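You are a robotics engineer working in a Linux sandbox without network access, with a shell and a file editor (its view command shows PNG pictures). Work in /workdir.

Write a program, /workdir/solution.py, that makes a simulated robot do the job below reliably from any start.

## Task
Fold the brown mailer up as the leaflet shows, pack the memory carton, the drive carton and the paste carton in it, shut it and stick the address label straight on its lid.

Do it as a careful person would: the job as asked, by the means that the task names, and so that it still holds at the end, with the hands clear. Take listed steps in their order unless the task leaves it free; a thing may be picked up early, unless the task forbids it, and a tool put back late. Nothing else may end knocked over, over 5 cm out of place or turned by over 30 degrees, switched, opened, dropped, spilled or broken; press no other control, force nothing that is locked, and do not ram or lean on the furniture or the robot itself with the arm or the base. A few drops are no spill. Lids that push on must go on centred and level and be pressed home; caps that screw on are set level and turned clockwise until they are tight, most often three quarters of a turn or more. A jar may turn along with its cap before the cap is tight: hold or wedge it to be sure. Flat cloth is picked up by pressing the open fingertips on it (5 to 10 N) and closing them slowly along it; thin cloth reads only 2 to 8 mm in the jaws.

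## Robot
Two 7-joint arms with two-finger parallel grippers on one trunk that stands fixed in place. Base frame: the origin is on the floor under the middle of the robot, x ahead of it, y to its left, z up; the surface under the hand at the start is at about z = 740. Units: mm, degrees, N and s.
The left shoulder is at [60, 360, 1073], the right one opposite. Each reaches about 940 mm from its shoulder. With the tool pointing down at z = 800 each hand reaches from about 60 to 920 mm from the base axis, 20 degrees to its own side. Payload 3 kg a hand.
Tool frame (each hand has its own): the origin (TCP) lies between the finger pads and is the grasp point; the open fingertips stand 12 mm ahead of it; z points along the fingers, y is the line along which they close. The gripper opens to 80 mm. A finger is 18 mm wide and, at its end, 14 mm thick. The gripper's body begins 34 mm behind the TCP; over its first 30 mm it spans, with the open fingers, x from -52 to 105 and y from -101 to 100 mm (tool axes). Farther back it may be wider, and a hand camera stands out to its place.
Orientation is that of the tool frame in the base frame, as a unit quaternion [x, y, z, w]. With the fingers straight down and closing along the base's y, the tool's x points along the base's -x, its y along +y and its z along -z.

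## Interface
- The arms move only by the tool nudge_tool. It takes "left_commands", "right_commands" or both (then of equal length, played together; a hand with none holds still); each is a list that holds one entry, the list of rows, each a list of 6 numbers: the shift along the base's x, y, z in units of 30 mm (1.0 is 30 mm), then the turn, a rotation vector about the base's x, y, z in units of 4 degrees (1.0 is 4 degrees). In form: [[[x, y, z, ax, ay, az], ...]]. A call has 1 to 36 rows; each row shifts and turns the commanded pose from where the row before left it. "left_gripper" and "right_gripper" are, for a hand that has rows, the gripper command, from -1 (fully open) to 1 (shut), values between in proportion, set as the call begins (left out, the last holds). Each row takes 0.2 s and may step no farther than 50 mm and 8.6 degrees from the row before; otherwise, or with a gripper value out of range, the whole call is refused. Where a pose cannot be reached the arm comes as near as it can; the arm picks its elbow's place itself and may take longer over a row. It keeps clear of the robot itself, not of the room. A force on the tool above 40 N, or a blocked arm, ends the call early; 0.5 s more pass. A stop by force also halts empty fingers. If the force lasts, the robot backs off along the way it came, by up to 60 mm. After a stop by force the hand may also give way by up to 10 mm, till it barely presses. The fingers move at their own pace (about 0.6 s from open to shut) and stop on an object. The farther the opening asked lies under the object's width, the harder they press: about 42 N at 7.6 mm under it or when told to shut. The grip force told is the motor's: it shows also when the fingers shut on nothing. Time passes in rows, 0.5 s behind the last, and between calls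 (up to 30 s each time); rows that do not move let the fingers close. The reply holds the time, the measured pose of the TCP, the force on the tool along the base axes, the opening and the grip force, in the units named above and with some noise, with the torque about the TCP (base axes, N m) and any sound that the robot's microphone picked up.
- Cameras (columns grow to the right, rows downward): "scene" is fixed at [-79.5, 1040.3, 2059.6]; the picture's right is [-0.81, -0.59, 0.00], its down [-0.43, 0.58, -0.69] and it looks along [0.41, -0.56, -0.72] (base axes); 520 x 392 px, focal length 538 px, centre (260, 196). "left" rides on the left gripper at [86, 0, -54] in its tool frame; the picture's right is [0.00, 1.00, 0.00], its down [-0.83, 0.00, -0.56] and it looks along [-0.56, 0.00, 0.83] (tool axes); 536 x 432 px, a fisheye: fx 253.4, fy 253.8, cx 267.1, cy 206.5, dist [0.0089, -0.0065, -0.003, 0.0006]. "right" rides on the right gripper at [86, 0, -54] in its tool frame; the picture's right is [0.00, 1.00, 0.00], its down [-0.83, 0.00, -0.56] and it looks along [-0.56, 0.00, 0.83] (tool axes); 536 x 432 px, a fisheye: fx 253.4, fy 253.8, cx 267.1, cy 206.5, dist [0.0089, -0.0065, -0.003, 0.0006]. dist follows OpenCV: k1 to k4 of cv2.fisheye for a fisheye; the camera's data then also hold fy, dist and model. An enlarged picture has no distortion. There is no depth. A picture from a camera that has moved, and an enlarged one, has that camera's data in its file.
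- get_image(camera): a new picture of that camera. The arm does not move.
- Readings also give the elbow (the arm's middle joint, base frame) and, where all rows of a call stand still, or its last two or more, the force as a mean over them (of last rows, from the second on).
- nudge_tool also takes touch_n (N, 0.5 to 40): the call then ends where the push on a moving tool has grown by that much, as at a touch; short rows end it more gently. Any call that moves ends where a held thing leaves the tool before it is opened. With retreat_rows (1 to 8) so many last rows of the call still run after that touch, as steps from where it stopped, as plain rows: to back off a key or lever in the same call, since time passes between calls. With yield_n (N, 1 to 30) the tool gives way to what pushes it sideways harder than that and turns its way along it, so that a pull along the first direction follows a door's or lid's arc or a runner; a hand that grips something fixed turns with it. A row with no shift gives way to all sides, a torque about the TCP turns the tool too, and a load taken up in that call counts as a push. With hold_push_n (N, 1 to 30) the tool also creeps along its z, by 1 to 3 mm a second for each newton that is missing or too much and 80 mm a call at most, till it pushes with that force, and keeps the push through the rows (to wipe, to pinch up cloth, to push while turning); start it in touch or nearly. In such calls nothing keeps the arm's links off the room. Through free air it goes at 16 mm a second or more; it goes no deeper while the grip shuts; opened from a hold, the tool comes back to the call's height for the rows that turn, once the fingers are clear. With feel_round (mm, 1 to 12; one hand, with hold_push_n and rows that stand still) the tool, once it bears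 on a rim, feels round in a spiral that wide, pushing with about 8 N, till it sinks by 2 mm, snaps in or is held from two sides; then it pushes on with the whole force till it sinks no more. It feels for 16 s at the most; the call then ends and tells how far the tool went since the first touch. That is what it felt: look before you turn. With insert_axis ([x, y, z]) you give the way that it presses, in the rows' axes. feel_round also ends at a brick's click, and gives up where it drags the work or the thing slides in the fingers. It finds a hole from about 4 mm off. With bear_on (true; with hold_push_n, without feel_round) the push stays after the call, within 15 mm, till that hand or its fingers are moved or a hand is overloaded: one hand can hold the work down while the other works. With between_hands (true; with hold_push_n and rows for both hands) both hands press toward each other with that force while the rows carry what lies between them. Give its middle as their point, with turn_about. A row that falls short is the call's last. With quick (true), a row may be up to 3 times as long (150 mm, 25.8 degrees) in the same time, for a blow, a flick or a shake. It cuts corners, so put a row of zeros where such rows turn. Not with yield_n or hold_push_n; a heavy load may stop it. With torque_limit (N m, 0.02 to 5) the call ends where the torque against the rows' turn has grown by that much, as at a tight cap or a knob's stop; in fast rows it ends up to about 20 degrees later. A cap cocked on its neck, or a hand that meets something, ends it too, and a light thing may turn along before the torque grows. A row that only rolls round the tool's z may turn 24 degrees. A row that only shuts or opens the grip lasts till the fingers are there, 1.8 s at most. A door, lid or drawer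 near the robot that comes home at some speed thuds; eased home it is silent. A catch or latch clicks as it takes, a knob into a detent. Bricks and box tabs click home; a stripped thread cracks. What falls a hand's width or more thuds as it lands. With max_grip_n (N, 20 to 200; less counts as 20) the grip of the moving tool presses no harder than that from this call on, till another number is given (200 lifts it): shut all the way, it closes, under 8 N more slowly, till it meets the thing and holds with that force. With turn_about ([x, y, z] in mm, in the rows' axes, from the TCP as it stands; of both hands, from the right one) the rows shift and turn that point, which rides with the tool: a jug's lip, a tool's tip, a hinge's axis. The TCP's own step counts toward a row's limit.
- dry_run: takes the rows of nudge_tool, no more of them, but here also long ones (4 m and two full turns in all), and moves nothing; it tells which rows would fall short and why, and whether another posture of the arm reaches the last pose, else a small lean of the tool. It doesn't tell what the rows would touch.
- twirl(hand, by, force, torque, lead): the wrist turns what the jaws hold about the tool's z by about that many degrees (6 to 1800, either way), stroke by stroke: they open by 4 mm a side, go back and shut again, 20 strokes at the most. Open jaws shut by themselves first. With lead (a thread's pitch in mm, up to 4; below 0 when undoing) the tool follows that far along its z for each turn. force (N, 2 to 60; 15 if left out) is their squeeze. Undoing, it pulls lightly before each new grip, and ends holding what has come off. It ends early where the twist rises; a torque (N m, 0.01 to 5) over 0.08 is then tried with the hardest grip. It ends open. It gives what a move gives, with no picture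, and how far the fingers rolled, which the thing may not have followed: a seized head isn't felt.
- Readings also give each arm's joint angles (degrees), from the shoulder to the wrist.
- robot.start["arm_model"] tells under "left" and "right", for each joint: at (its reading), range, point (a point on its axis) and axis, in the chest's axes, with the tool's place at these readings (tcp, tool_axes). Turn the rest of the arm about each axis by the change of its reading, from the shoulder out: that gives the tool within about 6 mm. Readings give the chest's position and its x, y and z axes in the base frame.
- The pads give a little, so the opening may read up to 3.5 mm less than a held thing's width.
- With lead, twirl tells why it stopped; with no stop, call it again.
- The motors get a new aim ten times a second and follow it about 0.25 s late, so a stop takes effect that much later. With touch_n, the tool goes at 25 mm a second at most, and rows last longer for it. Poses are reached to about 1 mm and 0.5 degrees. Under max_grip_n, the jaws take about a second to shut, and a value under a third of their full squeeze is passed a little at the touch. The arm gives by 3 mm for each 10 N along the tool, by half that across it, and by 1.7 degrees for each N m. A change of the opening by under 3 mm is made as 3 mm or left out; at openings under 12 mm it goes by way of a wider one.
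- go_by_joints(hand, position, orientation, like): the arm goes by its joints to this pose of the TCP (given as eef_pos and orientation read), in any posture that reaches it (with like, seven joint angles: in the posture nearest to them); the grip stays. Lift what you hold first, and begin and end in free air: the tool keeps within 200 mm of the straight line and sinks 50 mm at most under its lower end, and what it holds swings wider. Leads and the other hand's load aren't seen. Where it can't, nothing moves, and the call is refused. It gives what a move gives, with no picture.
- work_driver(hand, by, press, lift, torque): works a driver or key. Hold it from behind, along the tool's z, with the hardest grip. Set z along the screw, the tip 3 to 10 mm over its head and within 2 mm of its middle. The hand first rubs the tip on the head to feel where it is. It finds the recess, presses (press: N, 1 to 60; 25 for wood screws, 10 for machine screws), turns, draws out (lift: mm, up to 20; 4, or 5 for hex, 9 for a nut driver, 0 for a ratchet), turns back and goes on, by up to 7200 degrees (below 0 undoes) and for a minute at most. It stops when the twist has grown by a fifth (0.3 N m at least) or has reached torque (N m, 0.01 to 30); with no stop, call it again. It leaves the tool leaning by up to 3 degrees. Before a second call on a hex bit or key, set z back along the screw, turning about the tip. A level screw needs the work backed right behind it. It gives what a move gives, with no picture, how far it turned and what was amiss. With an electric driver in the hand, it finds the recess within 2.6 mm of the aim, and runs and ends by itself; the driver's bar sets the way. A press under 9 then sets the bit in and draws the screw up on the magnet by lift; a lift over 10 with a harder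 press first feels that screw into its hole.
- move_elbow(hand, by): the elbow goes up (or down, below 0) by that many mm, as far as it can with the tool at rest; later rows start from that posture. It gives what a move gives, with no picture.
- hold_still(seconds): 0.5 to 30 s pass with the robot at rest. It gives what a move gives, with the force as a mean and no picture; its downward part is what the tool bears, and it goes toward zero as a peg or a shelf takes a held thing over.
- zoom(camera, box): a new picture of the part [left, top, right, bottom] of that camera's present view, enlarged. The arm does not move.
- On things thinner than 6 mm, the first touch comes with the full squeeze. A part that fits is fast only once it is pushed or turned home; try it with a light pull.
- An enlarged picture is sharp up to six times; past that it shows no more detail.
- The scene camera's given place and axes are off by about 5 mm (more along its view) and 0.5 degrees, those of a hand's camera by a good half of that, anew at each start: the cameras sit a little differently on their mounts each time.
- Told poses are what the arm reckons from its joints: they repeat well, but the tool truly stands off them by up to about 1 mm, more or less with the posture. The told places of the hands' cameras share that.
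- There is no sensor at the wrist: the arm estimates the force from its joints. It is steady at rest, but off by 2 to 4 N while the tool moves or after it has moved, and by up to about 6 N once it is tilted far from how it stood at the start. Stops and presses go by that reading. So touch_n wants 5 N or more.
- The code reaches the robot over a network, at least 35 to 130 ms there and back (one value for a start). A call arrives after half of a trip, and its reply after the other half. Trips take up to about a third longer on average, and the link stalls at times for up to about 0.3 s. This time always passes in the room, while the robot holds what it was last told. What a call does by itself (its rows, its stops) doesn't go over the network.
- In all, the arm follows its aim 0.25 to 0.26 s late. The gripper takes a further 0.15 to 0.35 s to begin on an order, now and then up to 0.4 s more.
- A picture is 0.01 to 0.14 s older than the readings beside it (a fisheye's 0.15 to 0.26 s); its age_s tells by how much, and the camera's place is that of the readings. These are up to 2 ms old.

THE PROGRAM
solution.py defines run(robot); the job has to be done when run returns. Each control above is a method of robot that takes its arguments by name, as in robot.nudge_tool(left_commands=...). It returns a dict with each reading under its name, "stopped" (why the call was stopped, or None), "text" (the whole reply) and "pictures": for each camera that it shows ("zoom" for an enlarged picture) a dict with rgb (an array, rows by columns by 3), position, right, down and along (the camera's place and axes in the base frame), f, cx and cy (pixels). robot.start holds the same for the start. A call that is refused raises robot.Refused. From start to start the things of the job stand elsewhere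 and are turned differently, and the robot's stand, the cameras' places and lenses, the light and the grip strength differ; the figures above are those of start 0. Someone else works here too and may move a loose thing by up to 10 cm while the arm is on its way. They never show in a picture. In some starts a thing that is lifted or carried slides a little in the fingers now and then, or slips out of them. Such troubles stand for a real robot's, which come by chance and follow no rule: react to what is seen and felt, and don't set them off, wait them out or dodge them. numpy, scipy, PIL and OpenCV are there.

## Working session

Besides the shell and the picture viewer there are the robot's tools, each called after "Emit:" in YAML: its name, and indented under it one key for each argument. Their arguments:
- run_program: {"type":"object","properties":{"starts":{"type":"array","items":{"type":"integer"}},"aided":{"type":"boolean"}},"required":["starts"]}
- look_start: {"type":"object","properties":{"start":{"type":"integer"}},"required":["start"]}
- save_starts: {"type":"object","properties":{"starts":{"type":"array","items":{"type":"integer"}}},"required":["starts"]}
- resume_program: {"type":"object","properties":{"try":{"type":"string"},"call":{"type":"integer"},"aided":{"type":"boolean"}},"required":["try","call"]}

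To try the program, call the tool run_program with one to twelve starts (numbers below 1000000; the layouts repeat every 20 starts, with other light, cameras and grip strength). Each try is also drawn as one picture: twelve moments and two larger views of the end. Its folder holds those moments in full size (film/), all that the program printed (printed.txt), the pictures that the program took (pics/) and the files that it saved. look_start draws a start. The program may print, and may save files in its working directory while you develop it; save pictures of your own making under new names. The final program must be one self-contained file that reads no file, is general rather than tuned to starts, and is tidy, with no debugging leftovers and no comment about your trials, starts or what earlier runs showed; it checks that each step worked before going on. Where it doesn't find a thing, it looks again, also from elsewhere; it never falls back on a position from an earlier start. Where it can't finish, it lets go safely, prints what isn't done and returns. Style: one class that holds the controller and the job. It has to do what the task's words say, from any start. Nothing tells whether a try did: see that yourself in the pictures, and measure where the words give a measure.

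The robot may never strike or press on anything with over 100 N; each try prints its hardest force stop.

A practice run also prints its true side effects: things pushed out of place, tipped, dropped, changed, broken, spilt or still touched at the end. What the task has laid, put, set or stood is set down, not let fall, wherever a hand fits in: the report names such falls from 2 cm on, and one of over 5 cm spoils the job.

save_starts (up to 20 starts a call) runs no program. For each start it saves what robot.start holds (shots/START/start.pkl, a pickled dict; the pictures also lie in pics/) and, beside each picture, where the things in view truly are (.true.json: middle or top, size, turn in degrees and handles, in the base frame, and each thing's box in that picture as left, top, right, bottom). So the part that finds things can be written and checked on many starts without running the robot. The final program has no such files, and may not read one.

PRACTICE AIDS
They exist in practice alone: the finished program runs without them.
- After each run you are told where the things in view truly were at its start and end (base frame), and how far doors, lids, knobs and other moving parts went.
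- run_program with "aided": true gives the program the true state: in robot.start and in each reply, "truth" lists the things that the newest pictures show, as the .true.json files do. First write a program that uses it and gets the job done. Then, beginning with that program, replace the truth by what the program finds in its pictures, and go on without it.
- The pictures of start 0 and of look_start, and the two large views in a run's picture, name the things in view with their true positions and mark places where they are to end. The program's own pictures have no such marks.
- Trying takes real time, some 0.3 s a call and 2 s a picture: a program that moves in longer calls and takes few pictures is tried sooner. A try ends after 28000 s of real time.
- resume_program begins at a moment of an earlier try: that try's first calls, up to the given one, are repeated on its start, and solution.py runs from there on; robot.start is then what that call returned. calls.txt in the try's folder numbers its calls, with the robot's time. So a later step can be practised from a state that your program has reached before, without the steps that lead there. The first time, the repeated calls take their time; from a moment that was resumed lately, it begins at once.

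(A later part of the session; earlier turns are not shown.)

```bash
cd /workdir; sed -n 420,790p src/d_job.py
```

```text
            if score > 0.5:
                return found
        raise RuntimeError('a thing is not found')

    def carton_pose(self, name, place):
        """The grip on the upper half of a carton; far from the shoulder the hand leans."""
        outward = place[:2] - RIGHT_SHOULDER
        lean = np.interp(np.linalg.norm(outward), (REACH, REACH + 80), (0, 20))
        rotation = turn(vec(*polar(bearing(outward) - 90), 0), lean) @ downward(wrap(2 * (place[2] + 149)) / 2 - 149, 5)
        return vec(*place[:2], TABLE + CARTONS[name][0][2] - 8) - TIP * rotation[:, 2], rotation

    def round_lid(self, pose, height, grip=None):
        """Hops to a pose on the right of the mailer, by way of the lane that is clear of the upright lid."""
        start, end = self.local(self.aim[RIGHT][0]), self.local(pose[0])
        if self.folds['back'] > 25 and min(start[0], end[0]) < 160 and max(start[0], end[0]) > 0:
            for (u, v, _), rotation in ((start, self.aim[RIGHT][1]), (end, pose[1])):
                if v > -265:
                    self.hop(RIGHT, (self.placed(vec(u, -265, height + TIP), self.place), rotation), height, grip)
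        self.hop(RIGHT, pose, height, grip)

    def pick(self, name):
        width = CARTONS[name][0][1]

        def find(views, guess, span):
            return self.find_carton(views, name, guess, span)

        for _ in range(4):
            before = self.cartons[name]
            self.round_lid(shifted(self.carton_pose(name, before), 70 * Z), 78, width + 22)
            self.cartons[name] = self.seek(RIGHT, find, before)
            if np.linalg.norm(self.carton_pose(name, self.cartons[name])[0] + 70 * Z - self.aim[RIGHT][0]) < 15:
                break
        pose = self.carton_pose(name, self.cartons[name])
        self.move(RIGHT, self.winding(RIGHT, shifted(pose, 22 * Z)), grip=width + 22)
        self.move(RIGHT, [pose], 8, touch_n=12)
        self.grip(RIGHT, 0, 3, max_grip_n=20)
        if abs(self.opening(RIGHT) - width + 1) > 3.5:
            raise RuntimeError(f'the {name} carton is not in the jaws')
        self.carried = name

    def set_down(self, pose):
        self.move(RIGHT, [shifted(pose, 12 * Z)], 20)
        self.play({RIGHT: [pose]}, 5, touch_n=8)
        opening = CARTONS[self.carried][0][1] + 5
        self.carried = None
        self.grip(RIGHT, opening, max_grip_n=200)
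        self.shift(RIGHT, 70 * Z, 30)

    def park(self, name, place):
        """Puts a carton where it is out of the way."""
        self.pick(name)
        (position, rotation), before = self.aim[RIGHT], self.cartons[name]
        camera = bearing(rotation[:, 0])
        change = wrap(2 * (camera + place[2] - before[2] + 149)) / 2 - 149 - camera
        pose = self.placed(position - vec(*before[:2], TABLE), (*place[:2], change)), turn(Z, change) @ rotation
        self.hop(RIGHT, shifted(pose, 30 * Z), 36)
        self.set_down(pose)
        self.cartons[name] = self.seek(RIGHT, lambda views, guess, span: self.find_carton(views, name, guess, span), place)
        if np.linalg.norm(self.cartons[name][:2] - place[:2]) > 15:
            raise RuntimeError(f'the {name} carton is not where it was put')

    def packed(self, name, view):
        """Whether the carton's colour shows through the opening of the box."""
        spots = np.stack(np.meshgrid(np.arange(-50, 51, 4.0), np.arange(-86, 87, 4.0), [19.0]), -1).reshape(-1, 3)
        pixels = self.project(view, self.placed(spots, self.place))
        return 16 * (self.sample(view[name], pixels) * self.sample(view['seen'], pixels, 0) > 0.5).sum() > 400

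    def pack(self, name):
        _, v, roll = CARTONS[name]
        rotation = turn(X, roll) @ downward(180, 5)
        if self.holder:
            self.release()
        self.move(LEFT, [self.tcp((40, 260, 230), downward(90, 45))], 40, 8)
        if self.reading['right_joint angles'][2] < -30 or self.reading['right_joint angles'][2] > 60:
            self.swing(RIGHT, self.tcp((-25, -280, 160), downward(180)), [10, 20, 10, 140, 0, 20, 25])
        self.pick(name)
        self.round_lid(self.tcp((-25, -265, 50), rotation), 36)
        self.move(RIGHT, [self.tcp((-25, -260, 112), rotation)], 35)
        self.look(LEFT, RIGHT)
        self.move(RIGHT, [self.tcp((-25, -260, 112), rotation), self.tcp((-25, v, 112), rotation)], 35)
        if self.look(RIGHT) > 12:
            raise RuntimeError('the mailer has moved')
        self.move(RIGHT, [self.tcp((-4, v, 112), rotation), self.tip((-1, v, 85), rotation)], 20)
        self.set_down(self.tip((-1, v, 27.5), rotation))
        self.move(RIGHT, [self.tcp((-25, v, 125), downward(180, 5))], 30)
        inside = self.packed(name, self.picture(RIGHT))
        self.move(RIGHT, [self.tcp((-25, -265, 125), downward(180, 5))], 48)
        if not inside:
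            raise RuntimeError(f'the {name} carton is not in the box')

    # ---- Shutting ----

    def fold_wing(self, side):
        hand, name = HAND[side], f'{HAND[side]} wing'
        if side < 0:
            self.take_lid(1)
            self.move(RIGHT, [self.tcp((0, -260, 150), downward(-90, 45))], 40, 8.5)
        else:
            self.take_tuck()
        self.move(hand, [self.wing_pose(side, 0, 90, 12)], 40, 8.5, 0)
        self.move(hand, [self.wing_pose(side, 0, gap=12)] + [self.wing_pose(side, angle) for angle in range(0, 91, 15)], 20)
        self.move(hand, [self.wing_pose(side, angle) for angle in range(104, 161, 14)], 12)
        self.wait(2)
        self.move(hand, [self.wing_pose(side, angle) for angle in (140, 120, 100, 85)] + [self.wing_pose(side, 85, gap=50)])
        self.folds[name] = 88
        self.look(LEFT, RIGHT, folds=[name])
        if self.folds[name] < 65:
            raise RuntimeError(f'the {name} is not folded')

    def take_tuck(self):
        if self.held_by == 'tuck':
            return
        self.move(RIGHT, [self.tuck_grip(0, 70)], 30, grip=40)
        self.move(RIGHT, [self.tuck_grip(0)], 20)
        self.clamp(RIGHT, 'tuck flap')
        if self.holder:
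            self.release(80)
        self.press_down(RIGHT, 9)
        self.hold(RIGHT, 'tuck')

    def fork_lid(self):
        """The right hand bends the tuck flap over, and the left one takes lid and flap between its open fingers."""
        self.take_tuck()
        self.hop(LEFT, self.tuck_pose(75, 70), 270, 64)
        self.move(RIGHT, [self.tuck_grip(tuck, sink=0.5) for tuck in np.linspace(0, 75, 9)], 12)
        self.move(LEFT, [self.tuck_pose(75, 15)], 20)
        self.move(LEFT, [self.tuck_pose(75, 1)], 6)
        self.grip(RIGHT, 13, 3)
        self.holder = self.held_by = None
        self.aim[RIGHT] = self.pose(RIGHT)
        self.shift(RIGHT, -75 * self.aim[RIGHT][1][:, 2], 20)
        self.move(LEFT, [self.tuck_pose(tuck) for tuck in (82, 88, 95, 102)] + [self.fork_pose(0, 64)], 6)
        self.move(RIGHT, [self.tcp((0, -230, 170), downward(-90, 60))], 40, 8.5, 80)

    def shut_lid(self):
        self.fork_lid()
        self.move(LEFT, [self.fork_pose(lid, 64) for lid in range(8, 41, 8)], 10, 4)
        for opening in (54, 48, 42):
            self.move(LEFT, [self.fork_pose(42, opening)] * 3, grip=opening)
            self.move(LEFT, [self.fork_pose(lid, opening) for lid in (48, 54, 59, 63)], 8, 4)
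            if self.force(LEFT)[2] < 11:
                break
            self.move(LEFT, [self.fork_pose(lid, opening) for lid in (54, 42)], 8, 4)
        else:
            raise RuntimeError('the tuck flap does not go in')
        self.move(LEFT, [self.fork_pose(63.5, 67), self.fork_pose(64, 80), self.fork_pose(64, 80)], grip=80)
        self.move(LEFT, [self.fork_pose(lid, 80, np.interp(lid, (64, 85), (FORK_LEAN - 64, 0))) for lid in (69, 74, 80, 85, 88)], 4)
        self.shift(LEFT, 40 * Z, 25)
        self.folds.update(lid=84, tuck=95)
        self.look(RIGHT, folds=['lid'])
        if self.folds['lid'] < 70:
            raise RuntimeError('the tuck flap is not in the box')
        self.move(LEFT, [self.tcp((-32, 0, 120), downward(90))], grip=0)
        self.move(LEFT, [self.tcp((-32, 0, 88), downward(90))], 8)
        self.press_down(LEFT, 15)
        self.move(LEFT, [shifted(self.pose(LEFT), 80 * Z)])
        self.folds.update(lid=91, tuck=88)
        self.away(LEFT)
        self.look(LEFT, RIGHT, folds=['lid'])
        if self.folds['lid'] < 85:
            raise RuntimeError('the lid is not shut')

    # ---- Label ----

    @staticmethod
    def slanted(heading, tip, pitch):
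        """The jaws open up and down and point along the heading, down by the pitch."""
        rotation = turn(Z, heading) @ frame(rising(-pitch), -Y)
        return tip - TIP * rotation[:, 2], rotation

    def take_label(self):
        def find(views, guess, span):
            return self.find_label(views, guess, (span, span, 60 if span < 200 else 175))

        def pose(forward, up):
            return self.slanted(self.label[2], self.placed(vec(forward - 42.5, 0, LABEL_HEIGHT + up), self.label), 40)

        for _ in range(4):
            before = self.label
            self.hop(LEFT, (self.placed(vec(0, 0, LABEL_HEIGHT + 110), before), downward(before[2] + 180)), 170, 80)
            self.label = self.seek(LEFT, find, before)
            if self.distance(before, self.label) < 15:
                break
        flip = 1 if self.label[2] < 0 else -1
        self.swing(LEFT, pose(-50, 130), [0, 25, 0, 135, 125 * flip, 30, 20 * flip - 90])
        self.move(LEFT, [pose(-25, 12)], grip=50)
        self.move(LEFT, [pose(17.5, 12)], 10)
        self.grip(LEFT, 0, 5)
        self.move(LEFT, [pose(20, 25), pose(28, 50), pose(34, 70)], 6)
        self.move(LEFT, [pose(10, 140)])
        self.carried = 'label'

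    def label_pose(self, end, middle, up=0, slip=(0, 0, 0)):
        """The left hand's pose when the label's free third and its middle third slope by so much.

        The slip tells how the label sits in the jaws: shifted to the camera's side, farther out, and turned.
        """
        u, z = vec(42.5, 70.4 + up) + polar(180 - end, 28.3) + polar(180 - middle, 28.3) + polar(180 - LABEL_PITCH, 21.5)
        position, rotation = self.slanted(self.place[2], self.placed(vec(u, LABEL_V, z), self.place), LABEL_PITCH)
        turned = rotation @ turn(Y, -slip[2])
        return position + TIP * rotation[:, 2] - turned @ (slip[0], 0, slip[1] + TIP), turned

    def label_slip(self):
        """Measures with the right camera how the label sits in the left jaws."""
        position, rotation = self.pose(LEFT)
        face = self.outline([(x, 0, z) for z, x in oblong(-7, 78, -30, 30)], 3)

        def shape(values, view):
            hanging = face @ (turn(Y, values[2]) @ turn(X, values[3])).T + (values[0], 0, values[1] + TIP)
            return [hanging @ rotation.T + position]

        view = self.picture(RIGHT)
        view['seen'] = view['round']
        values, agree, _ = max((self.fit([view], 'light', shape, (0, 0, skew, 0), (6, 6, 10, 6)) for skew in (0, -12, 12)), key=lambda fit: fit[1])
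        if agree < 0.4:
            self.carried = None
            raise RuntimeError('the label is not in the jaws')
        return values[:3]

    def dab_pose(self, u, up, lean):
        rotation = downward(0, lean)
        return self.tip(vec(u, LABEL_V, 70.2 + up) - (9 if lean else 0) * rotation[:, 0], rotation)

    def stick_label(self):
        """Lays the label's free end on the lid, holds it there while the jaws let go, and presses it all down."""
        if not self.carried:
            self.take_label()
        self.move(RIGHT, [self.tcp((0, -330, 200), downward(-90, 45))], 40, 8.5)
        self.swing(LEFT, self.label_pose(LABEL_PITCH, LABEL_PITCH, 110), [45, 19, -8, 140, -110, 22, -120])
        self.look(RIGHT)
        self.move(LEFT, [self.label_pose(LABEL_PITCH + 5, LABEL_PITCH + 3, 25)], 20)
        self.move(RIGHT, [self.tcp((170, -230, 190), downward(-17, 20)), self.tcp((170, LABEL_V, 190), downward(0, 20))], 40, 8.5, 80)
        self.look(RIGHT)
        slip = self.label_slip()
        self.move(LEFT, [self.label_pose(LABEL_PITCH + 5, LABEL_PITCH + 3, up, slip) for up in (15, 0)]
                  + [self.label_pose(LABEL_PITCH * (1 - share), LABEL_PITCH * (1 - share / 1.5), 0, slip) for share in np.linspace(0, 1, 6)], 5)
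        self.move(LEFT, [self.label_pose(0, 8, 0, slip), self.label_pose(0, 0, 0, slip)], 3)
        self.move(RIGHT, [self.dab_pose(70, 45, 50), self.dab_pose(30, 14, 50), self.dab_pose(8, 3, 50)], 15, grip=0)
        self.press_down(RIGHT, 12, 7)
        self.carried = None
        upper = self.aim[LEFT][1][:, 1] * np.sign(self.aim[LEFT][1][2, 1])
        self.move(LEFT, [shifted(self.aim[LEFT], upper * rise) for rise in (3, 7, 7)], grip=14)
        self.shift(LEFT, self.along(-21 * X), 2)
        self.shift(LEFT, self.along(vec(-30, 0, 10)), 6)
        self.shift(LEFT, self.along(vec(0, 200, 60)), 40)
        self.move(RIGHT, [shifted(self.pose(RIGHT), 30 * Z), self.dab_pose(30, 40, 0)], spin=8)
        for u in (30, 1, -28):
            self.move(RIGHT, [self.dab_pose(u, 20, 0), self.dab_pose(u, 2, 0)], 8)
            self.press_down(RIGHT, 10, 6)
            self.aim[RIGHT] = self.pose(RIGHT)
            self.shift(RIGHT, 20 * Z)
        self.shift(RIGHT, 110 * Z)

    def check_label(self):
        face = self.outline([(*p, 70.7) for p in oblong(-42.5, 42.5, -30, 30)], 3)
        self.look(RIGHT)
        values, agree, _ = self.fit([self.picture(RIGHT)], 'light', lambda values, view: [self.placed(face, values)],
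                                    (*self.placed(vec(0, LABEL_V, 0), self.place)[:2], self.place[2]), (8, 8, 8))
        if agree < 0.6 or abs(wrap(values[2] - self.place[2])) > 5:
            raise RuntimeError('the label is not seen straight on the lid')

    # ---- The job ----

    def view_from(self, centre, x, y, z, camera, lean=0):
        """Views from both hands, which stand on either side of a point."""
        self.play({hand: self.winding(hand, (vec(centre[0] + x, centre[1] + side * y, z), downward(side * camera, lean)))
                   for side, hand in HAND.items()}, 48, 8.5, dict.fromkeys(SIDE, 80))
        return [self.picture(hand) for hand in SIDE]

    def survey(self):
        """Finds the blank, the cartons, the label and the free part of the table."""
        for x, z in ((480, 1080), (620, 1080), (380, 1050)):
            views = self.view_from((0, 0), x, 200, z, 180, -15)
            place, score = self.find_mailer(views, (500, 50, 0), (260, 330, 175))
            if score > 0.5:
                views += self.view_from(place, 50, 170, 990, 90) + self.view_from(place, 130, 150, 960, 45)
                self.place, agree = self.calibrate(views, place)
                if agree > 0.55:
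                    break
        else:
            raise RuntimeError('the mailer is not found')
        self.label, score = self.find_label(views[0::2], (620, self.place[1] + 300, 0), (280, 300, 60))
        if score < 0.5:
            self.label = self.seek(LEFT, lambda views, guess, span: self.find_label(views, guess, (span, span, 175)), self.label)
        self.away(LEFT, 260)
        for name in CARTONS:
            place, score = self.find_carton(views[1::2], name, (540, self.place[1] - 230, 0), 330)
            self.cartons[name] = place if score > 0.5 else \
                self.seek(RIGHT, lambda views, guess, span: self.find_carton(views, name, guess, span), place)
        self.map_table(views)

    def let_go(self, keep_lid=False):
        """Puts down a carton, opens the jaws and takes the hands up and aside."""
        if self.carried in CARTONS and self.opening(RIGHT) > 10:
            self.aim[RIGHT] = self.pose(RIGHT)
            self.round_lid(shifted(self.carton_pose(self.carried, self.cartons[self.carried]), 30 * Z), 100)
            self.set_down(self.carton_pose(self.carried, self.cartons[self.carried]))
        if self.carried in CARTONS:
            self.carried = None
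        if not (keep_lid and self.held_by in ('lid', 'tuck') and 1.2 < self.opening(self.holder) < 7):
            self.holder = self.held_by = None
        free = [hand for hand in SIDE if hand != self.holder and not (hand == LEFT and self.carried)]
        for hand in free:
            self.aim[hand] = self.pose(hand)
            self.play({hand: [self.aim[hand]] * 3}, grips={hand: min(self.opening(hand) + 26, 80)}, max_grip_n=200)
            self.play({hand: [shifted(self.pose(hand), -80 * self.aim[hand][1][:, 2])]})
        if self.place is not None:
            for hand in free:
                self.away(hand, 270)
        return free

    def attempt(self, what, step, *arguments, folds=(), tries=3):
        """Does a step; when it fails, steps back, looks at the folds that it concerns and tries again."""
        for left in reversed(range(tries)):
            try:
                return step(*arguments)
            except RuntimeError as error:
                if not left:
                    raise RuntimeError(f'{what}: {error}') from None
                print(f'Trying again to {what}: {error}')
            free = self.let_go(keep_lid=True)
            if self.place is not None:
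                self.look(*free, folds=folds)

    def make_room(self):
        route, parks, _ = self.plan()
        for name, place in parks.items():
            self.attempt(f'move the {name} carton aside', self.park, name, place)
        self.work_place = route
        self.away(RIGHT, 260)

    def steps(self):
        yield 'find the things', self.survey, (), ()
        yield 'make room', self.make_room, (), ()
        yield 'raise the front wall', self.raise_front, (), ['front']
        yield 'slide the blank to where there is room', lambda: self.carry_blank(self.work_place), (), ['front']
        for side, name in HAND.items():
            yield f'fold the {name} front ear', self.fold_front_ear, (side,), [f'{name} front ear']
        for side, name in HAND.items():
            yield f'fold the {name} back ear', self.fold_back_ear, (side,), [f'{name} back ear']
        yield 'raise the back wall', self.raise_back, (), ['back', 'right wing']
        for side, name in HAND.items():
            yield f'fold the {name} wall', self.fold_wall, (side,), [f'{name} outer', f'{name} inner']
        for name in CARTONS:
            yield f'pack the {name} carton', self.pack, (name,), ()
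        for side in (-1, 1):
            yield f'fold the {HAND[side]} wing', self.fold_wing, (side,), [f'{HAND[side]} wing']
        yield 'shut the lid', self.shut_lid, (), ['lid', 'tuck']
        yield 'stick the label on', self.stick_label, (), ()
        yield 'check the label', self.check_label, (), ()

    def work(self):
        steps = list(self.steps())
        for index, (what, step, arguments, folds) in enumerate(steps):
            try:
                self.attempt(what, step, *arguments, folds=folds)
            except RuntimeError as error:
                print(f'Gave up: {error}. Not done: ' + '; '.join(entry[0] for entry in steps[index:]) + '.')
                try:
                    self.let_go()
                except RuntimeError as error:
                    print(f'The hands could not be cleared: {error}')
                return
        print('The mailer is folded, packed, shut and labelled.')


def run(robot):
    MailerJob(robot).work()
```

```bash
cd /workdir; cat src/b_see.py; cat src/c_plan.py
```

```text
    # ---- Pictures ----

    def develop(self, hand, picture):
        """A picture with its colour maps, its camera's data and the parts that the robot hides."""
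        rgb = np.asarray(picture['rgb'], np.float32)
        white = np.median(rgb[-22:-4, 200:336].reshape(-1, 3), axis=0)
        view = {key: picture[key] for key in ('f', 'fy', 'cx', 'cy', 'dist')}
        view.update(hand=hand, at=vec(*picture['position']),
                    axes=np.column_stack([picture[key] for key in ('right', 'down', 'along')]))
        logs = np.log(cv2.GaussianBlur(rgb * (white.mean() / white), (0, 0), 0.7) + 10)
        patch = logs[20:290:3, 110:430:3].reshape(-1, 3)
        greys = patch[np.ptp(patch, axis=1) < 0.16]
        if len(greys) > 500:
            logs -= np.median(greys - greys.mean(1, keepdims=True), axis=0)
        red, green, blue = logs.transpose(2, 0, 1)
        view['logs'] = logs
        view['card'] = ramp(red - blue, 0.06, 0.42) * ramp(green - blue - 0.5 * (red - green), -0.02, 0.06) \
            * ramp(red - green, -0.06, 0.02)
        view['memory'] = ramp(green - np.maximum(red, blue), 0.08, 0.24)
        view['drive'] = ramp(np.minimum(blue - green, (blue - red) / 2), 0.04, 0.18)
        view['paste'] = ramp(red - green - 1.5 * np.maximum(green - blue, 0), 0.05, 0.22)
        for name in CARTONS:
            view[name] = np.maximum(view[name], ndimage.binary_erosion(ndimage.binary_fill_holes(view[name] > 0.5)))
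        view['light'] = ramp(np.exp(logs.mean(2) - np.median(patch)), 0.45, 1.55)
        hidden = np.ones(red.shape, np.uint8)
        cv2.circle(hidden, (int(view['cx']), int(view['cy'])), 262, 0, -1)
        hidden[[0, 1, -2, -1]] = hidden[:, [0, 1, -2, -1]] = 1
        view['round'] = 1 - hidden.astype(np.float32)
        for owner in HAND.values():
            balls = self.balls(self.pose(owner), self.opening(owner))
            if owner == hand:
                balls = balls[balls[:, 3] < 45][:-1]
            else:
                arm = np.linspace(balls[-2, :3], self.reading[owner + '_elbow'], 8)
                balls = np.vstack([balls, np.column_stack([arm, np.full(8, 85)])])
            spots = self.project(view, balls[:, :3])
            sizes = np.arcsin(np.minimum(balls[:, 3] / np.linalg.norm(balls[:, :3] - view['at'], axis=1), 1))
            for spot, size in zip(spots, sizes):
                cv2.circle(hidden, (int(spot[0]), int(spot[1])), int(1.05 * view['f'] * size + 2), 1, -1)
        view['seen'] = 1 - hidden.astype(np.float32)
        return view

    @staticmethod
    def balls(pose, opening):
        """Balls (x, y, z, radius) that cover a hand: fingers, body, wrist and, last, the camera."""
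        parts = [(0, s * (opening / 2 + 7 + 12 * t), 5 - 38 * t, 13 + 5 * t) for s in (1, -1) for t in np.linspace(0, 1, 4)]
        parts += [(0, y, -67, 44) for y in np.linspace(-68, 68, 5)]
        parts += [(0, 0, -118, 70), (0, 0, -165, 62), (0, 0, -215, 62), (88, 0, -54, 25)]
        parts = np.array(parts, float)
        return np.column_stack([parts[:, :3] @ pose[1].T + pose[0], parts[:, 3]])

    def project(self, view, points):
        """Pixels of base-frame points in a fisheye view, allowing for how the camera sits on its mount."""
        mount = self.mounts[view['hand']]
        local = ((points - view['at']) @ view['axes'] - mount[:3]) @ turn(mount[3:], 1)
        radius = np.hypot(local[..., 0], local[..., 1]) + 1e-9
        angle = np.arctan2(radius, local[..., 2])
        bent = angle * np.polyval([*view['dist'][::-1], 1], np.minimum(angle, 1.4) ** 2) / radius
        return np.stack([view['cx'] - 0.5 + view['f'] * bent * local[..., 0],
                         view['cy'] - 0.5 + view['fy'] * bent * local[..., 1]], axis=-1)

    @staticmethod
    def sample(image, pixels, order=1):
        return ndimage.map_coordinates(image, [pixels[..., 1], pixels[..., 0]], order=order)

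    @staticmethod
    def outline(corners, step=4.0):
        """Points along a closed polygon."""
        corners = np.array(corners, float)
        return np.vstack([np.linspace(a, b, int(np.linalg.norm(b - a) / step) + 1, endpoint=False)
                          for a, b in zip(corners, np.roll(corners, -1, axis=0))])

    @staticmethod
    def spread(faces, step):
        """Points inside convex faces."""
        points = np.vstack([face.mean(0) + share * (face - face.mean(0)) for face in faces for share in (0.3, 0.6, 0.88)])
        return points[np.unique(np.round(points / step), axis=0, return_index=True)[1]]

    @staticmethod
    def placed(points, place):
        """Points of a thing that stands on the table at (x, y, heading)."""
        return points @ turn(Z, place[2]).T + vec(place[0], place[1], TABLE)

    def mailer_faces(self, folds, eye=None):
        """Outline of each panel in the mailer's frame: the face that shows from the eye, else the middle."""
        moves, faces = {}, {}
        for name, (parent, crease, axis, _) in PANELS.items():
            rotation, shift = moves.get(parent, (np.eye(3), np.zeros(3)))
            if parent:
                bend, pivot = turn(axis, folds.get(name, 0)), vec(*crease, HALF)
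                rotation, shift = rotation @ bend, shift + rotation @ (pivot - bend @ pivot)
            moves[name] = rotation, shift
            faces[name] = self.rims[name] @ rotation.T + shift
            if eye is not None:
                faces[name] += HALF * np.sign((eye - faces[name][0]) @ rotation[:, 2]) * rotation[:, 2]
        return faces

    def carton_faces(self, size):
        """The coloured faces of a carton; a white stripe runs along its top."""
        a, b, height = size[0] / 2, size[1] / 2, size[2]
        foot = oblong(-a, a, -b, b)
        faces = [[(*p, height) for p in oblong(-a, a, -0.2 * b, b)]]
        faces += [[(*p, 0), (*q, 0), (*q, height), (*p, height)] for p, q in zip(foot, foot[1:] + foot[:1])]
        return [self.outline(face, 3) for face in faces]

    def locate(self, views, colour, shape, inside, outside, guess, span, step, tries=4):
        """Looks for a thing within the span (x, y, heading) of the guess.

        The inside points should show the colour and the outside ones should not. Gives its place
        and a score, which is above 0.5 for a good match.
        """
        maps = [(cv2.GaussianBlur(view[colour], (0, 0), 1.5) * 2 - 1) * view['seen'] for view in views]
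        points = np.vstack([inside, outside])
        weights = np.r_[np.full(len(inside), 0.5 / len(inside)), np.full(len(outside), -0.5 / len(outside))]

        def ranked(centre, span, step):
            xs, ys, headings = (c + np.arange(-int(s / d), int(s / d) + 1) * d for c, s, d in zip(centre, span, step))
            shifts = np.stack(np.meshgrid(xs, ys, [TABLE], indexing='ij'), axis=-1).reshape(-1, 1, 3)
            scores = np.array([sum(self.sample(image, self.project(view, points @ turn(Z, heading).T + shifts), 0) @ weights
                                   for view, image in zip(views, maps)) for heading in headings])
            return [(scores[k].max(), vec(*shifts[scores[k].argmax(), 0, :2], wrap(headings[k])))
                    for k in np.argsort(-scores.max(1))]

        step, found = vec(*step), []
        for _, start in ranked(guess, span, step)[:tries]:
            start = ranked(start, step * 1.01, step / 3)[0][1]
            place, agree, _ = self.fit(views, colour, shape, start, (10, 10, 8))
            seen = sum(self.sample(view['seen'], self.project(view, self.placed(points, place)), 0) @ abs(weights) for view in views)
            found.append(((ranked(place, (0, 0, 0), step)[0][0] / max(seen, 0.4) + agree) / 2, place))
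        score, place = max(found, key=lambda entry: entry[0])
        return place, score

    def edges(self, view, colour, faces, reach):
        """Where the picture has the edges that belong to the silhouette of the faces.

        Gives the indices of the outline points that found one, their normals and the edges' offsets
        along them, and how many points were looking.
        """
        rings = [self.project(view, face) for face in faces]
        filled = np.zeros(view['seen'].shape, np.uint8)
        for ring in rings:
            cv2.fillPoly(filled, [np.round(ring * 8).astype(np.int32)], 1, shift=3)
        pixels = np.vstack(rings)
        tangents = np.vstack([np.roll(ring, -1, axis=0) - np.roll(ring, 1, axis=0) for ring in rings])
        normals = tangents[:, ::-1] * (1, -1) / (np.linalg.norm(tangents, axis=1, keepdims=True) + 1e-9)
        ahead, behind = (sum(self.sample(filled, pixels + s * k * normals, 0).astype(int) for k in (2, 4)) for s in (1, -1))
        normals *= np.sign(behind - ahead)[:, None]
        steps = np.arange(-reach - 3, reach + 3.1, 0.5)
        lines = pixels[:, None] + steps[:, None] * normals[:, None]
        index = np.flatnonzero((abs(behind - ahead) == 2) & (self.sample(view['seen'], lines, 0).min(1) > 0))
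        slope = -ndimage.gaussian_filter1d(self.sample(view[colour], lines[index]), 2, axis=1, order=1, mode='nearest')
        peak = (slope * np.exp(-0.5 * (steps / reach) ** 2))[:, 5:-5].argmax(1) + 5
        before, top, after = (slope[np.arange(len(index)), peak + k] for k in (-1, 0, 1))
        found = (top > (0.02 if colour == 'light' else 0.04)) & (top > 0.97 * np.maximum(before, after))
        offsets = steps[peak] + np.clip(0.25 * (after - before) / np.maximum(2 * top - before - after, 1e-6), -0.5, 0.5)
        keep = index[found]
        return keep, normals[keep], (pixels[keep] * normals[keep]).sum(1) + offsets[found], len(index)

    def fit(self, views, colour, shape, guess, slack, reaches=(10, 5, 3, 2)):
        """Fits the values of shape(values, view), a list of faces, to the edges of a colour map.

        The slack tells how far each value may be off. Gives the values, the share of the outline that
        agrees with them, and how uncertain each value remains.
        """
        guess, slack = np.array(guess, float), np.array(slack, float)
        values = guess.copy()
        for reach in reaches:
            matches = [self.edges(view, colour, shape(values, view), reach) for view in views]

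            def misses(trial):
                return np.concatenate([(self.project(view, np.vstack(shape(trial, view))[keep]) * normals).sum(1) - aims
                                       for view, (keep, normals, aims, _) in zip(views, matches)])

            miss = misses(values)
            slopes = np.column_stack([(misses(values + nudge) - miss) / 0.05 for nudge in 0.05 * np.eye(len(values))])
            change = np.zeros(len(values))
            for scale in np.geomspace(reach, reach / 4, 5):
                weights = 0.3 / (1 + ((miss + slopes @ change) / scale) ** 2) ** 2
                normal = slopes.T * weights @ slopes + np.diag(slack ** -2)
                change = -np.linalg.solve(normal, slopes.T * weights @ miss + (values - guess) / slack ** 2)
            values = values + change
        agree = np.count_nonzero(abs(misses(values)) < 1.6) / max(sum(match[3] for match in matches), 25)
        return values, agree, np.sqrt(np.diag(np.linalg.inv(normal)))

    def mailer_shape(self, values, view, folds):
        eye = (view['at'] - vec(values[0], values[1], TABLE)) @ turn(Z, values[2])
        return [self.placed(face, values) for face in self.mailer_faces(folds, eye).values()]

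    def calibrate(self, views, place):
        """Finds how both cameras sit on their mounts from views of the flat blank, and the blank's place."""
        def shape(values, view):
            self.mounts = {LEFT: values[3:9], RIGHT: values[9:]}
            return self.mailer_shape(values, view, {})

        values, agree, _ = self.fit(views, 'card', shape, [*place, *np.zeros(12)],
                                    [30, 30, 10] + [3, 3, 3, 0.35, 0.35, 0.35] * 2, (10, 6, 4, 3, 2, 2))
        return values[:3], agree

    def find_mailer(self, views, guess, span):
        faces = self.mailer_faces(self.folds).values()
        low, high = np.vstack(list(faces)).min(0) - 25, np.vstack(list(faces)).max(0) + 25
        outside = self.outline([(*p, 0) for p in oblong(low[0], high[0], low[1], high[1])], 60)
        return self.locate(views, 'card', lambda values, view: self.mailer_shape(values, view, self.folds),
                           self.spread(faces, 28), outside, guess, span, (24, 24, 10), 2)

    def silhouette(self, view, place, folds):
        filled = np.zeros(view['seen'].shape, np.uint8)
        for face in self.mailer_shape(place, view, folds):
            cv2.fillPoly(filled, [np.round(self.project(view, face) * 8).astype(np.int32)], 1, shift=3)
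        return filled

    def overlap(self, views, place):
        """How well the mailer at a place covers the card that the views show near it, from 0 to 1."""
        shared = either = 0
        for view in views:
            filled = self.silhouette(view, place, self.folds)
            near = cv2.dilate(filled, np.ones((31, 31), np.uint8)) * view['seen']
            card = np.maximum(view['card'], filled * np.max([view[name] for name in CARTONS], axis=0)) > 0.4
            shared += (near * (card & (filled > 0))).sum()
            either += (near * (card | (filled > 0))).sum()
        return shared / max(either, 2000)

    def scan(self, views, names):
        """The angles of the named folds, in coarse steps, at which the mailer's silhouette covers the card best."""
        gains = [(np.minimum(view['card'], 0.8) - 0.4) * view['seen'] for view in views]

        def score(angles):
            folds = {**self.folds, **dict(zip(names, angles))}
            return sum((self.silhouette(view, self.place, folds) * gain).sum() for view, gain in zip(views, gains)) \
                - 0.5 * sum(abs(folds[name] - self.folds[name]) for name in names)

        expected = tuple(self.folds[name] for name in names)
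        return dict(zip(names, max([expected, *itertools.product(range(0, 121, 12), repeat=len(names))], key=score)))

    def look(self, *hands, folds=()):
        """Updates the mailer's place and the named folds from new pictures. Gives how far it was from its last place."""
        views, before = [self.picture(hand) for hand in hands], self.place

        def shape(values, view):
            return self.mailer_shape(values, view, {**self.folds, **dict(zip(folds, values[3:]))})

        self.place = self.fit(views, 'card', lambda values, view: shape(values[:3], view), before, (6, 6, 3))[0]
        if self.overlap(views, self.place) < 0.8:
            self.place = max(self.place, self.find_mailer(views, before, (125, 125, 40))[0], key=lambda place: self.overlap(views, place))
        if folds:
            self.folds.update(self.scan(views, folds))
            values = self.fit(views, 'card', shape, [*self.place, *(self.folds[name] for name in folds)], [4, 4, 2] + [8] * len(folds))[0]
            self.place = values[:3]
            self.folds.update(zip(folds, values[3:]))
        if self.overlap(views, self.place) < 0.65:
            self.place = before
            raise RuntimeError('the mailer is not seen')
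        if self.holder:
            self.hold(self.holder, self.held_by)
        return self.distance(before, self.place)

    @staticmethod
    def distance(place, other):
        return np.hypot(*(place - other)[:2]) + 1.5 * abs(wrap(place[2] - other[2]))

    def find_carton(self, views, name, guess, span):
        length, width, height = CARTONS[name][0]
        faces = self.carton_faces(CARTONS[name][0])
        outside = self.outline([(*p, height / 2) for p in oblong(-length / 2 - 14, length / 2 + 14, -width / 2 - 14, width / 2 + 14)], 14)
        return self.locate(views, name, lambda values, view: [self.placed(face, values) for face in faces],
                           self.spread(faces, 11), outside, guess, (span, span, 170), (12, 12, 20))

    def find_label(self, views, guess, span):
        """The label lies on the black feeder; its heading runs from its free end toward the feeder."""
        face = self.outline([(*p, LABEL_HEIGHT) for p in oblong(-42.5, 42.5, -30, 30)], 3)
        dark = [(u, v, LABEL_HEIGHT) for u in range(-2, 95, 12) for v in range(-48, 49, 12) if abs(v) > 38 or u > 50]
        return self.locate(views, 'light', lambda values, view: [self.placed(face, values)],
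                           self.spread([face], 11), dark, guess, span, (14, 14, 14), 6)

    def map_table(self, views):
        """Finds the table's near and right edges and where the bare table ends at the back."""
        ring = self.placed(self.outline([(*p, 0) for p in oblong(-100, 270, -200, 200)], 10), self.place)
        votes = np.zeros(GRID.shape[:2])
        for view in views:
            logs = cv2.GaussianBlur(view['logs'], (0, 0), 1.2)
            slope = np.hypot(*(cv2.Sobel(logs, cv2.CV_32F, 1 - k, k) / 8 for k in (0, 1))).max(2)
            smooth = (slope < 0.015) & (view['seen'] > 0) & (view['card'] < 0.3)
            patches, _ = ndimage.label(ndimage.binary_opening(smooth, iterations=2))
            hits = np.bincount(self.sample(patches, self.project(view, ring), 0), minlength=patches.max() + 1)
            hits[0] = 0
            bare = ndimage.binary_dilation((hits >= 4)[patches], iterations=3)
            pixels = self.project(view, GRID)
            votes += self.sample(view['seen'], pixels, 0) * (3.0 * self.sample(bare, pixels, 0) - 2)
        bare = ndimage.binary_opening(votes > 0, iterations=2)
        things = np.vstack([self.carton_rim(name, place) for name, place in self.cartons.items()]
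                           + [self.placed(self.rims['floor'], self.place)])
        self.near_edge, self.right_edge = (self.table_edge(views, things.min(0), axis) for axis in (0, 1))
        things = np.vstack([things, self.feeder_rim(), *(self.placed(rim, self.place) for rim in self.rims.values())])
        bare[tuple(np.clip((things - GRID[0, 0])[:, :2] // CELL, 0, np.subtract(bare.shape, 1)).astype(int).T)] = True
        ends = ndimage.grey_closing(np.where(bare, GRID[..., 0], 0).max(0), 30)
        self.back = np.column_stack([ends, GRID[0, :, 1:]])[ends > things[:, 0].mean()][::2]

    def table_edge(self, views, corner, axis):
        """The first straight edge that crosses an axis, going down that axis from a point on the table."""
        down, across = np.eye(3)[axis], np.eye(3)[1 - axis]
        lines = vec(*corner[:2], TABLE) - np.arange(-5, 200, 2.5)[:, None, None] * down + np.linspace(0, 550, 60)[:, None] * across
        marks = counts = 0
        for view in views:
            inner, outer = (self.project(view, lines + k * down) for k in (5, -5))
            seen = self.sample(view['seen'], inner, 0) * self.sample(view['seen'], outer, 0) * (self.sample(view['card'], inner, 0) < 0.3)
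            contrast = np.max([abs(self.sample(logs, inner) - self.sample(logs, outer)) for logs in view['logs'].transpose(2, 0, 1)], axis=0)
            marks, counts = marks + (seen * ramp(contrast, 0.02, 0.08)).sum(1), counts + seen.sum(1)
        return lines[np.argmax(marks / np.maximum(counts, 30) > 0.6), 0, axis] - 5

    def carton_rim(self, name, place, room=0):
        length, width, _ = CARTONS[name][0]
        return self.placed(self.outline([(*p, 0) for p in oblong(-length / 2, length / 2, -width / 2 - room, width / 2 + room)], 12), place)

    def feeder_rim(self):
        half = [(-43, 30), (-19, 30), (-19, 60), (100, 60)]
        return self.placed(self.outline([(*p, 0) for p in half + mirrored(half, 1, -1)[::-1]], 12), self.label)

    # ---- Room to work ----

    @staticmethod
    def zone(polygons):
        """Distance to a set of polygons in the mailer's frame, below zero inside, on a raster of 2 mm."""
        free = np.ones((600, 600), np.uint8)
        for polygon in polygons:
            cv2.fillPoly(free, [np.round(np.array(polygon) / 2 + 300).astype(np.int32)], 0)
        return 2 * (ndimage.distance_transform_edt(free) - ndimage.distance_transform_edt(1 - free))

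    @staticmethod
    def gaps(zone, points, places):
        """Distances from base-frame points to a zone, with the mailer at each of the places."""
        offsets = (points[:, 0] - places[..., :1]) + 1j * (points[:, 1] - places[..., 1:2])
        local = offsets * np.exp(-1j * np.radians(places[..., 2:]))
        return zone[tuple(np.clip(part / 2 + 300.5, 0, 599).astype(int) for part in (local.imag, local.real))]

    def route(self, goals, bulge):
        """Places that the blank passes on its way to each goal."""
        shares = np.linspace(0, 1, 13)[1:, None]
        change = goals[..., None, :] - self.place
        change[..., 2] = wrap(change[..., 2])
        return self.place + shares * change + np.sin(np.pi * shares) * vec(*bulge, 0)

    def plan(self):
        """Chooses where to fold the blank, its way there, and new places for cartons that are in the way."""
        blank, hands, fingers, lid = (self.zone(polygons) for polygons in (BLANK, BLANK + HANDS, BLANK + FINGERS, BESIDE_BOX))
        goals = np.stack(np.meshgrid(np.arange(400, 601, 10.0), np.arange(-160, 261, 10.0), np.arange(-20, 31, 5.0)), -1).reshape(-1, 3)
        feeder = self.feeder_rim()

        def lack(gap, wanted):
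            return np.maximum(wanted - gap, 0) / 5

        costs = (((goals - WORK_PLACE) / (40, 110, 15)) ** 2).sum(1)
        costs += lack(self.gaps(hands, feeder, goals).min(1), 18) ** 2 + lack(self.gaps(hands, self.back, goals).min(1), 5) ** 2
        for corner in oblong(-40, 30, -240, 240) + oblong(-90, 30, -100, 100):
            spots = goals[:, :2] + polar(goals[:, 2], *corner).T
            costs += lack(spots[:, 0] - self.near_edge, 0) ** 2 + lack(spots[:, 1] - self.right_edge, 15) ** 2
        goals, costs = goals[np.argsort(costs)[:1500]], np.sort(costs)[:1500]
        in_way = {name: (self.gaps(fingers, self.carton_rim(name, place), goals).min(1) < 7)
                  | (self.gaps(lid, place[None], goals)[:, 0] < 0)
                  | (np.linalg.norm(place[:2] - RIGHT_SHOULDER) > REACH + 15) for name, place in self.cartons.items()}
        options = []
        for bulge in [(0, 0)] + [polar(angle, size) for size in (35, 70, 110) for angle in range(0, 360, 45)]:
            routes = self.route(goals, bulge)
            total = costs + np.hypot(*bulge) / 40 + lack(routes[..., 0].min(1) - self.near_edge, 35) ** 2
            for points, wanted in ((feeder, 8), (self.back, 0)):
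                wanted = min(wanted, self.gaps(blank, points, self.place).min())
                total += lack(self.gaps(blank, points, routes).min((1, 2)), wanted) ** 2
            moved = {name: in_way[name] | (self.gaps(blank, self.carton_rim(name, place), routes).min((1, 2)) < 5)
                     for name, place in self.cartons.items()}
            total += 1.5 * sum(moved.values())
            options += [(total[k], routes[k], [name for name in moved if moved[name][k]]) for k in np.argsort(total)[:300]]
        options.sort(key=lambda option: option[0])
        for cost, route, names in options[:1] + options[1:40:3] + options[40:3000:25]:
            places = dict(self.cartons)
            for name in names:
                places[name] = self.parking(name, places, route, blank, fingers, lid)
                if places[name] is None:
                    break
            else:
                return route, {name: places[name] for name in names}, cost
        raise RuntimeError('there is no room to fold the mailer')

    def parking(self, name, places, route, blank, fingers, lid):
        """The nearest place where a carton is out of the way and easy to pick up again, or None."""
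        spots = GRID[::2, ::2].reshape(-1, 3)
        reach = np.linalg.norm(spots[:, :2] - RIGHT_SHOULDER, axis=1)
        keep = (reach > 260) & (reach < REACH - 10) & (self.gaps(lid, spots, route[-1]) > 8) & (self.gaps(fingers, spots, route[-1]) > 20)
        keep &= ((spots - vec(*route[-1, :2], TABLE)) @ turn(Z, route[-1, 2]))[:, 1] < -120
        keep &= spots[:, 0] < np.interp(spots[:, 1], self.back[:, 1], ndimage.minimum_filter1d(self.back[:, 0], 21)) - 70
        spots, best = spots[keep & (spots[:, 0] > self.near_edge) & (spots[:, 1] > self.right_edge)], (np.inf, None)
        for heading in range(0, 180, 30):
            rims, rooms = (spots[:, None] + self.carton_rim(name, (0, 0, heading), room) * (1, 1, 0) for room in (0, 22))

            def gap(zone, where, points=rims):
                return self.gaps(zone, points.reshape(-1, 3), where).reshape(len(where), *points.shape[:2]).min((0, 2))

            free = (rims[..., 0].min(1) > self.near_edge + 5) & (rims[..., 1].min(1) > self.right_edge + 5)
            free &= (gap(fingers, route[-1:]) > 12) & (gap(blank, np.vstack([self.place, route])) > 12)
            for other, place in places.items():
                if other != name:
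                    length, width, _ = CARTONS[other][0]
                    local = abs((rooms - vec(*place[:2], TABLE)) @ turn(Z, place[2]))
                    free &= np.maximum(local[..., 0] - length / 2, local[..., 1] - width / 2).min(1) > 14
            costs = np.linalg.norm(spots[:, :2] - places[name][:2], axis=1) + abs(wrap(2 * (heading - places[name][2]))) / 6
            if free.any() and costs[free].min() < best[0]:
                best = costs[free].min(), vec(*spots[free][costs[free].argmin(), :2], heading)
        return best[1]
```

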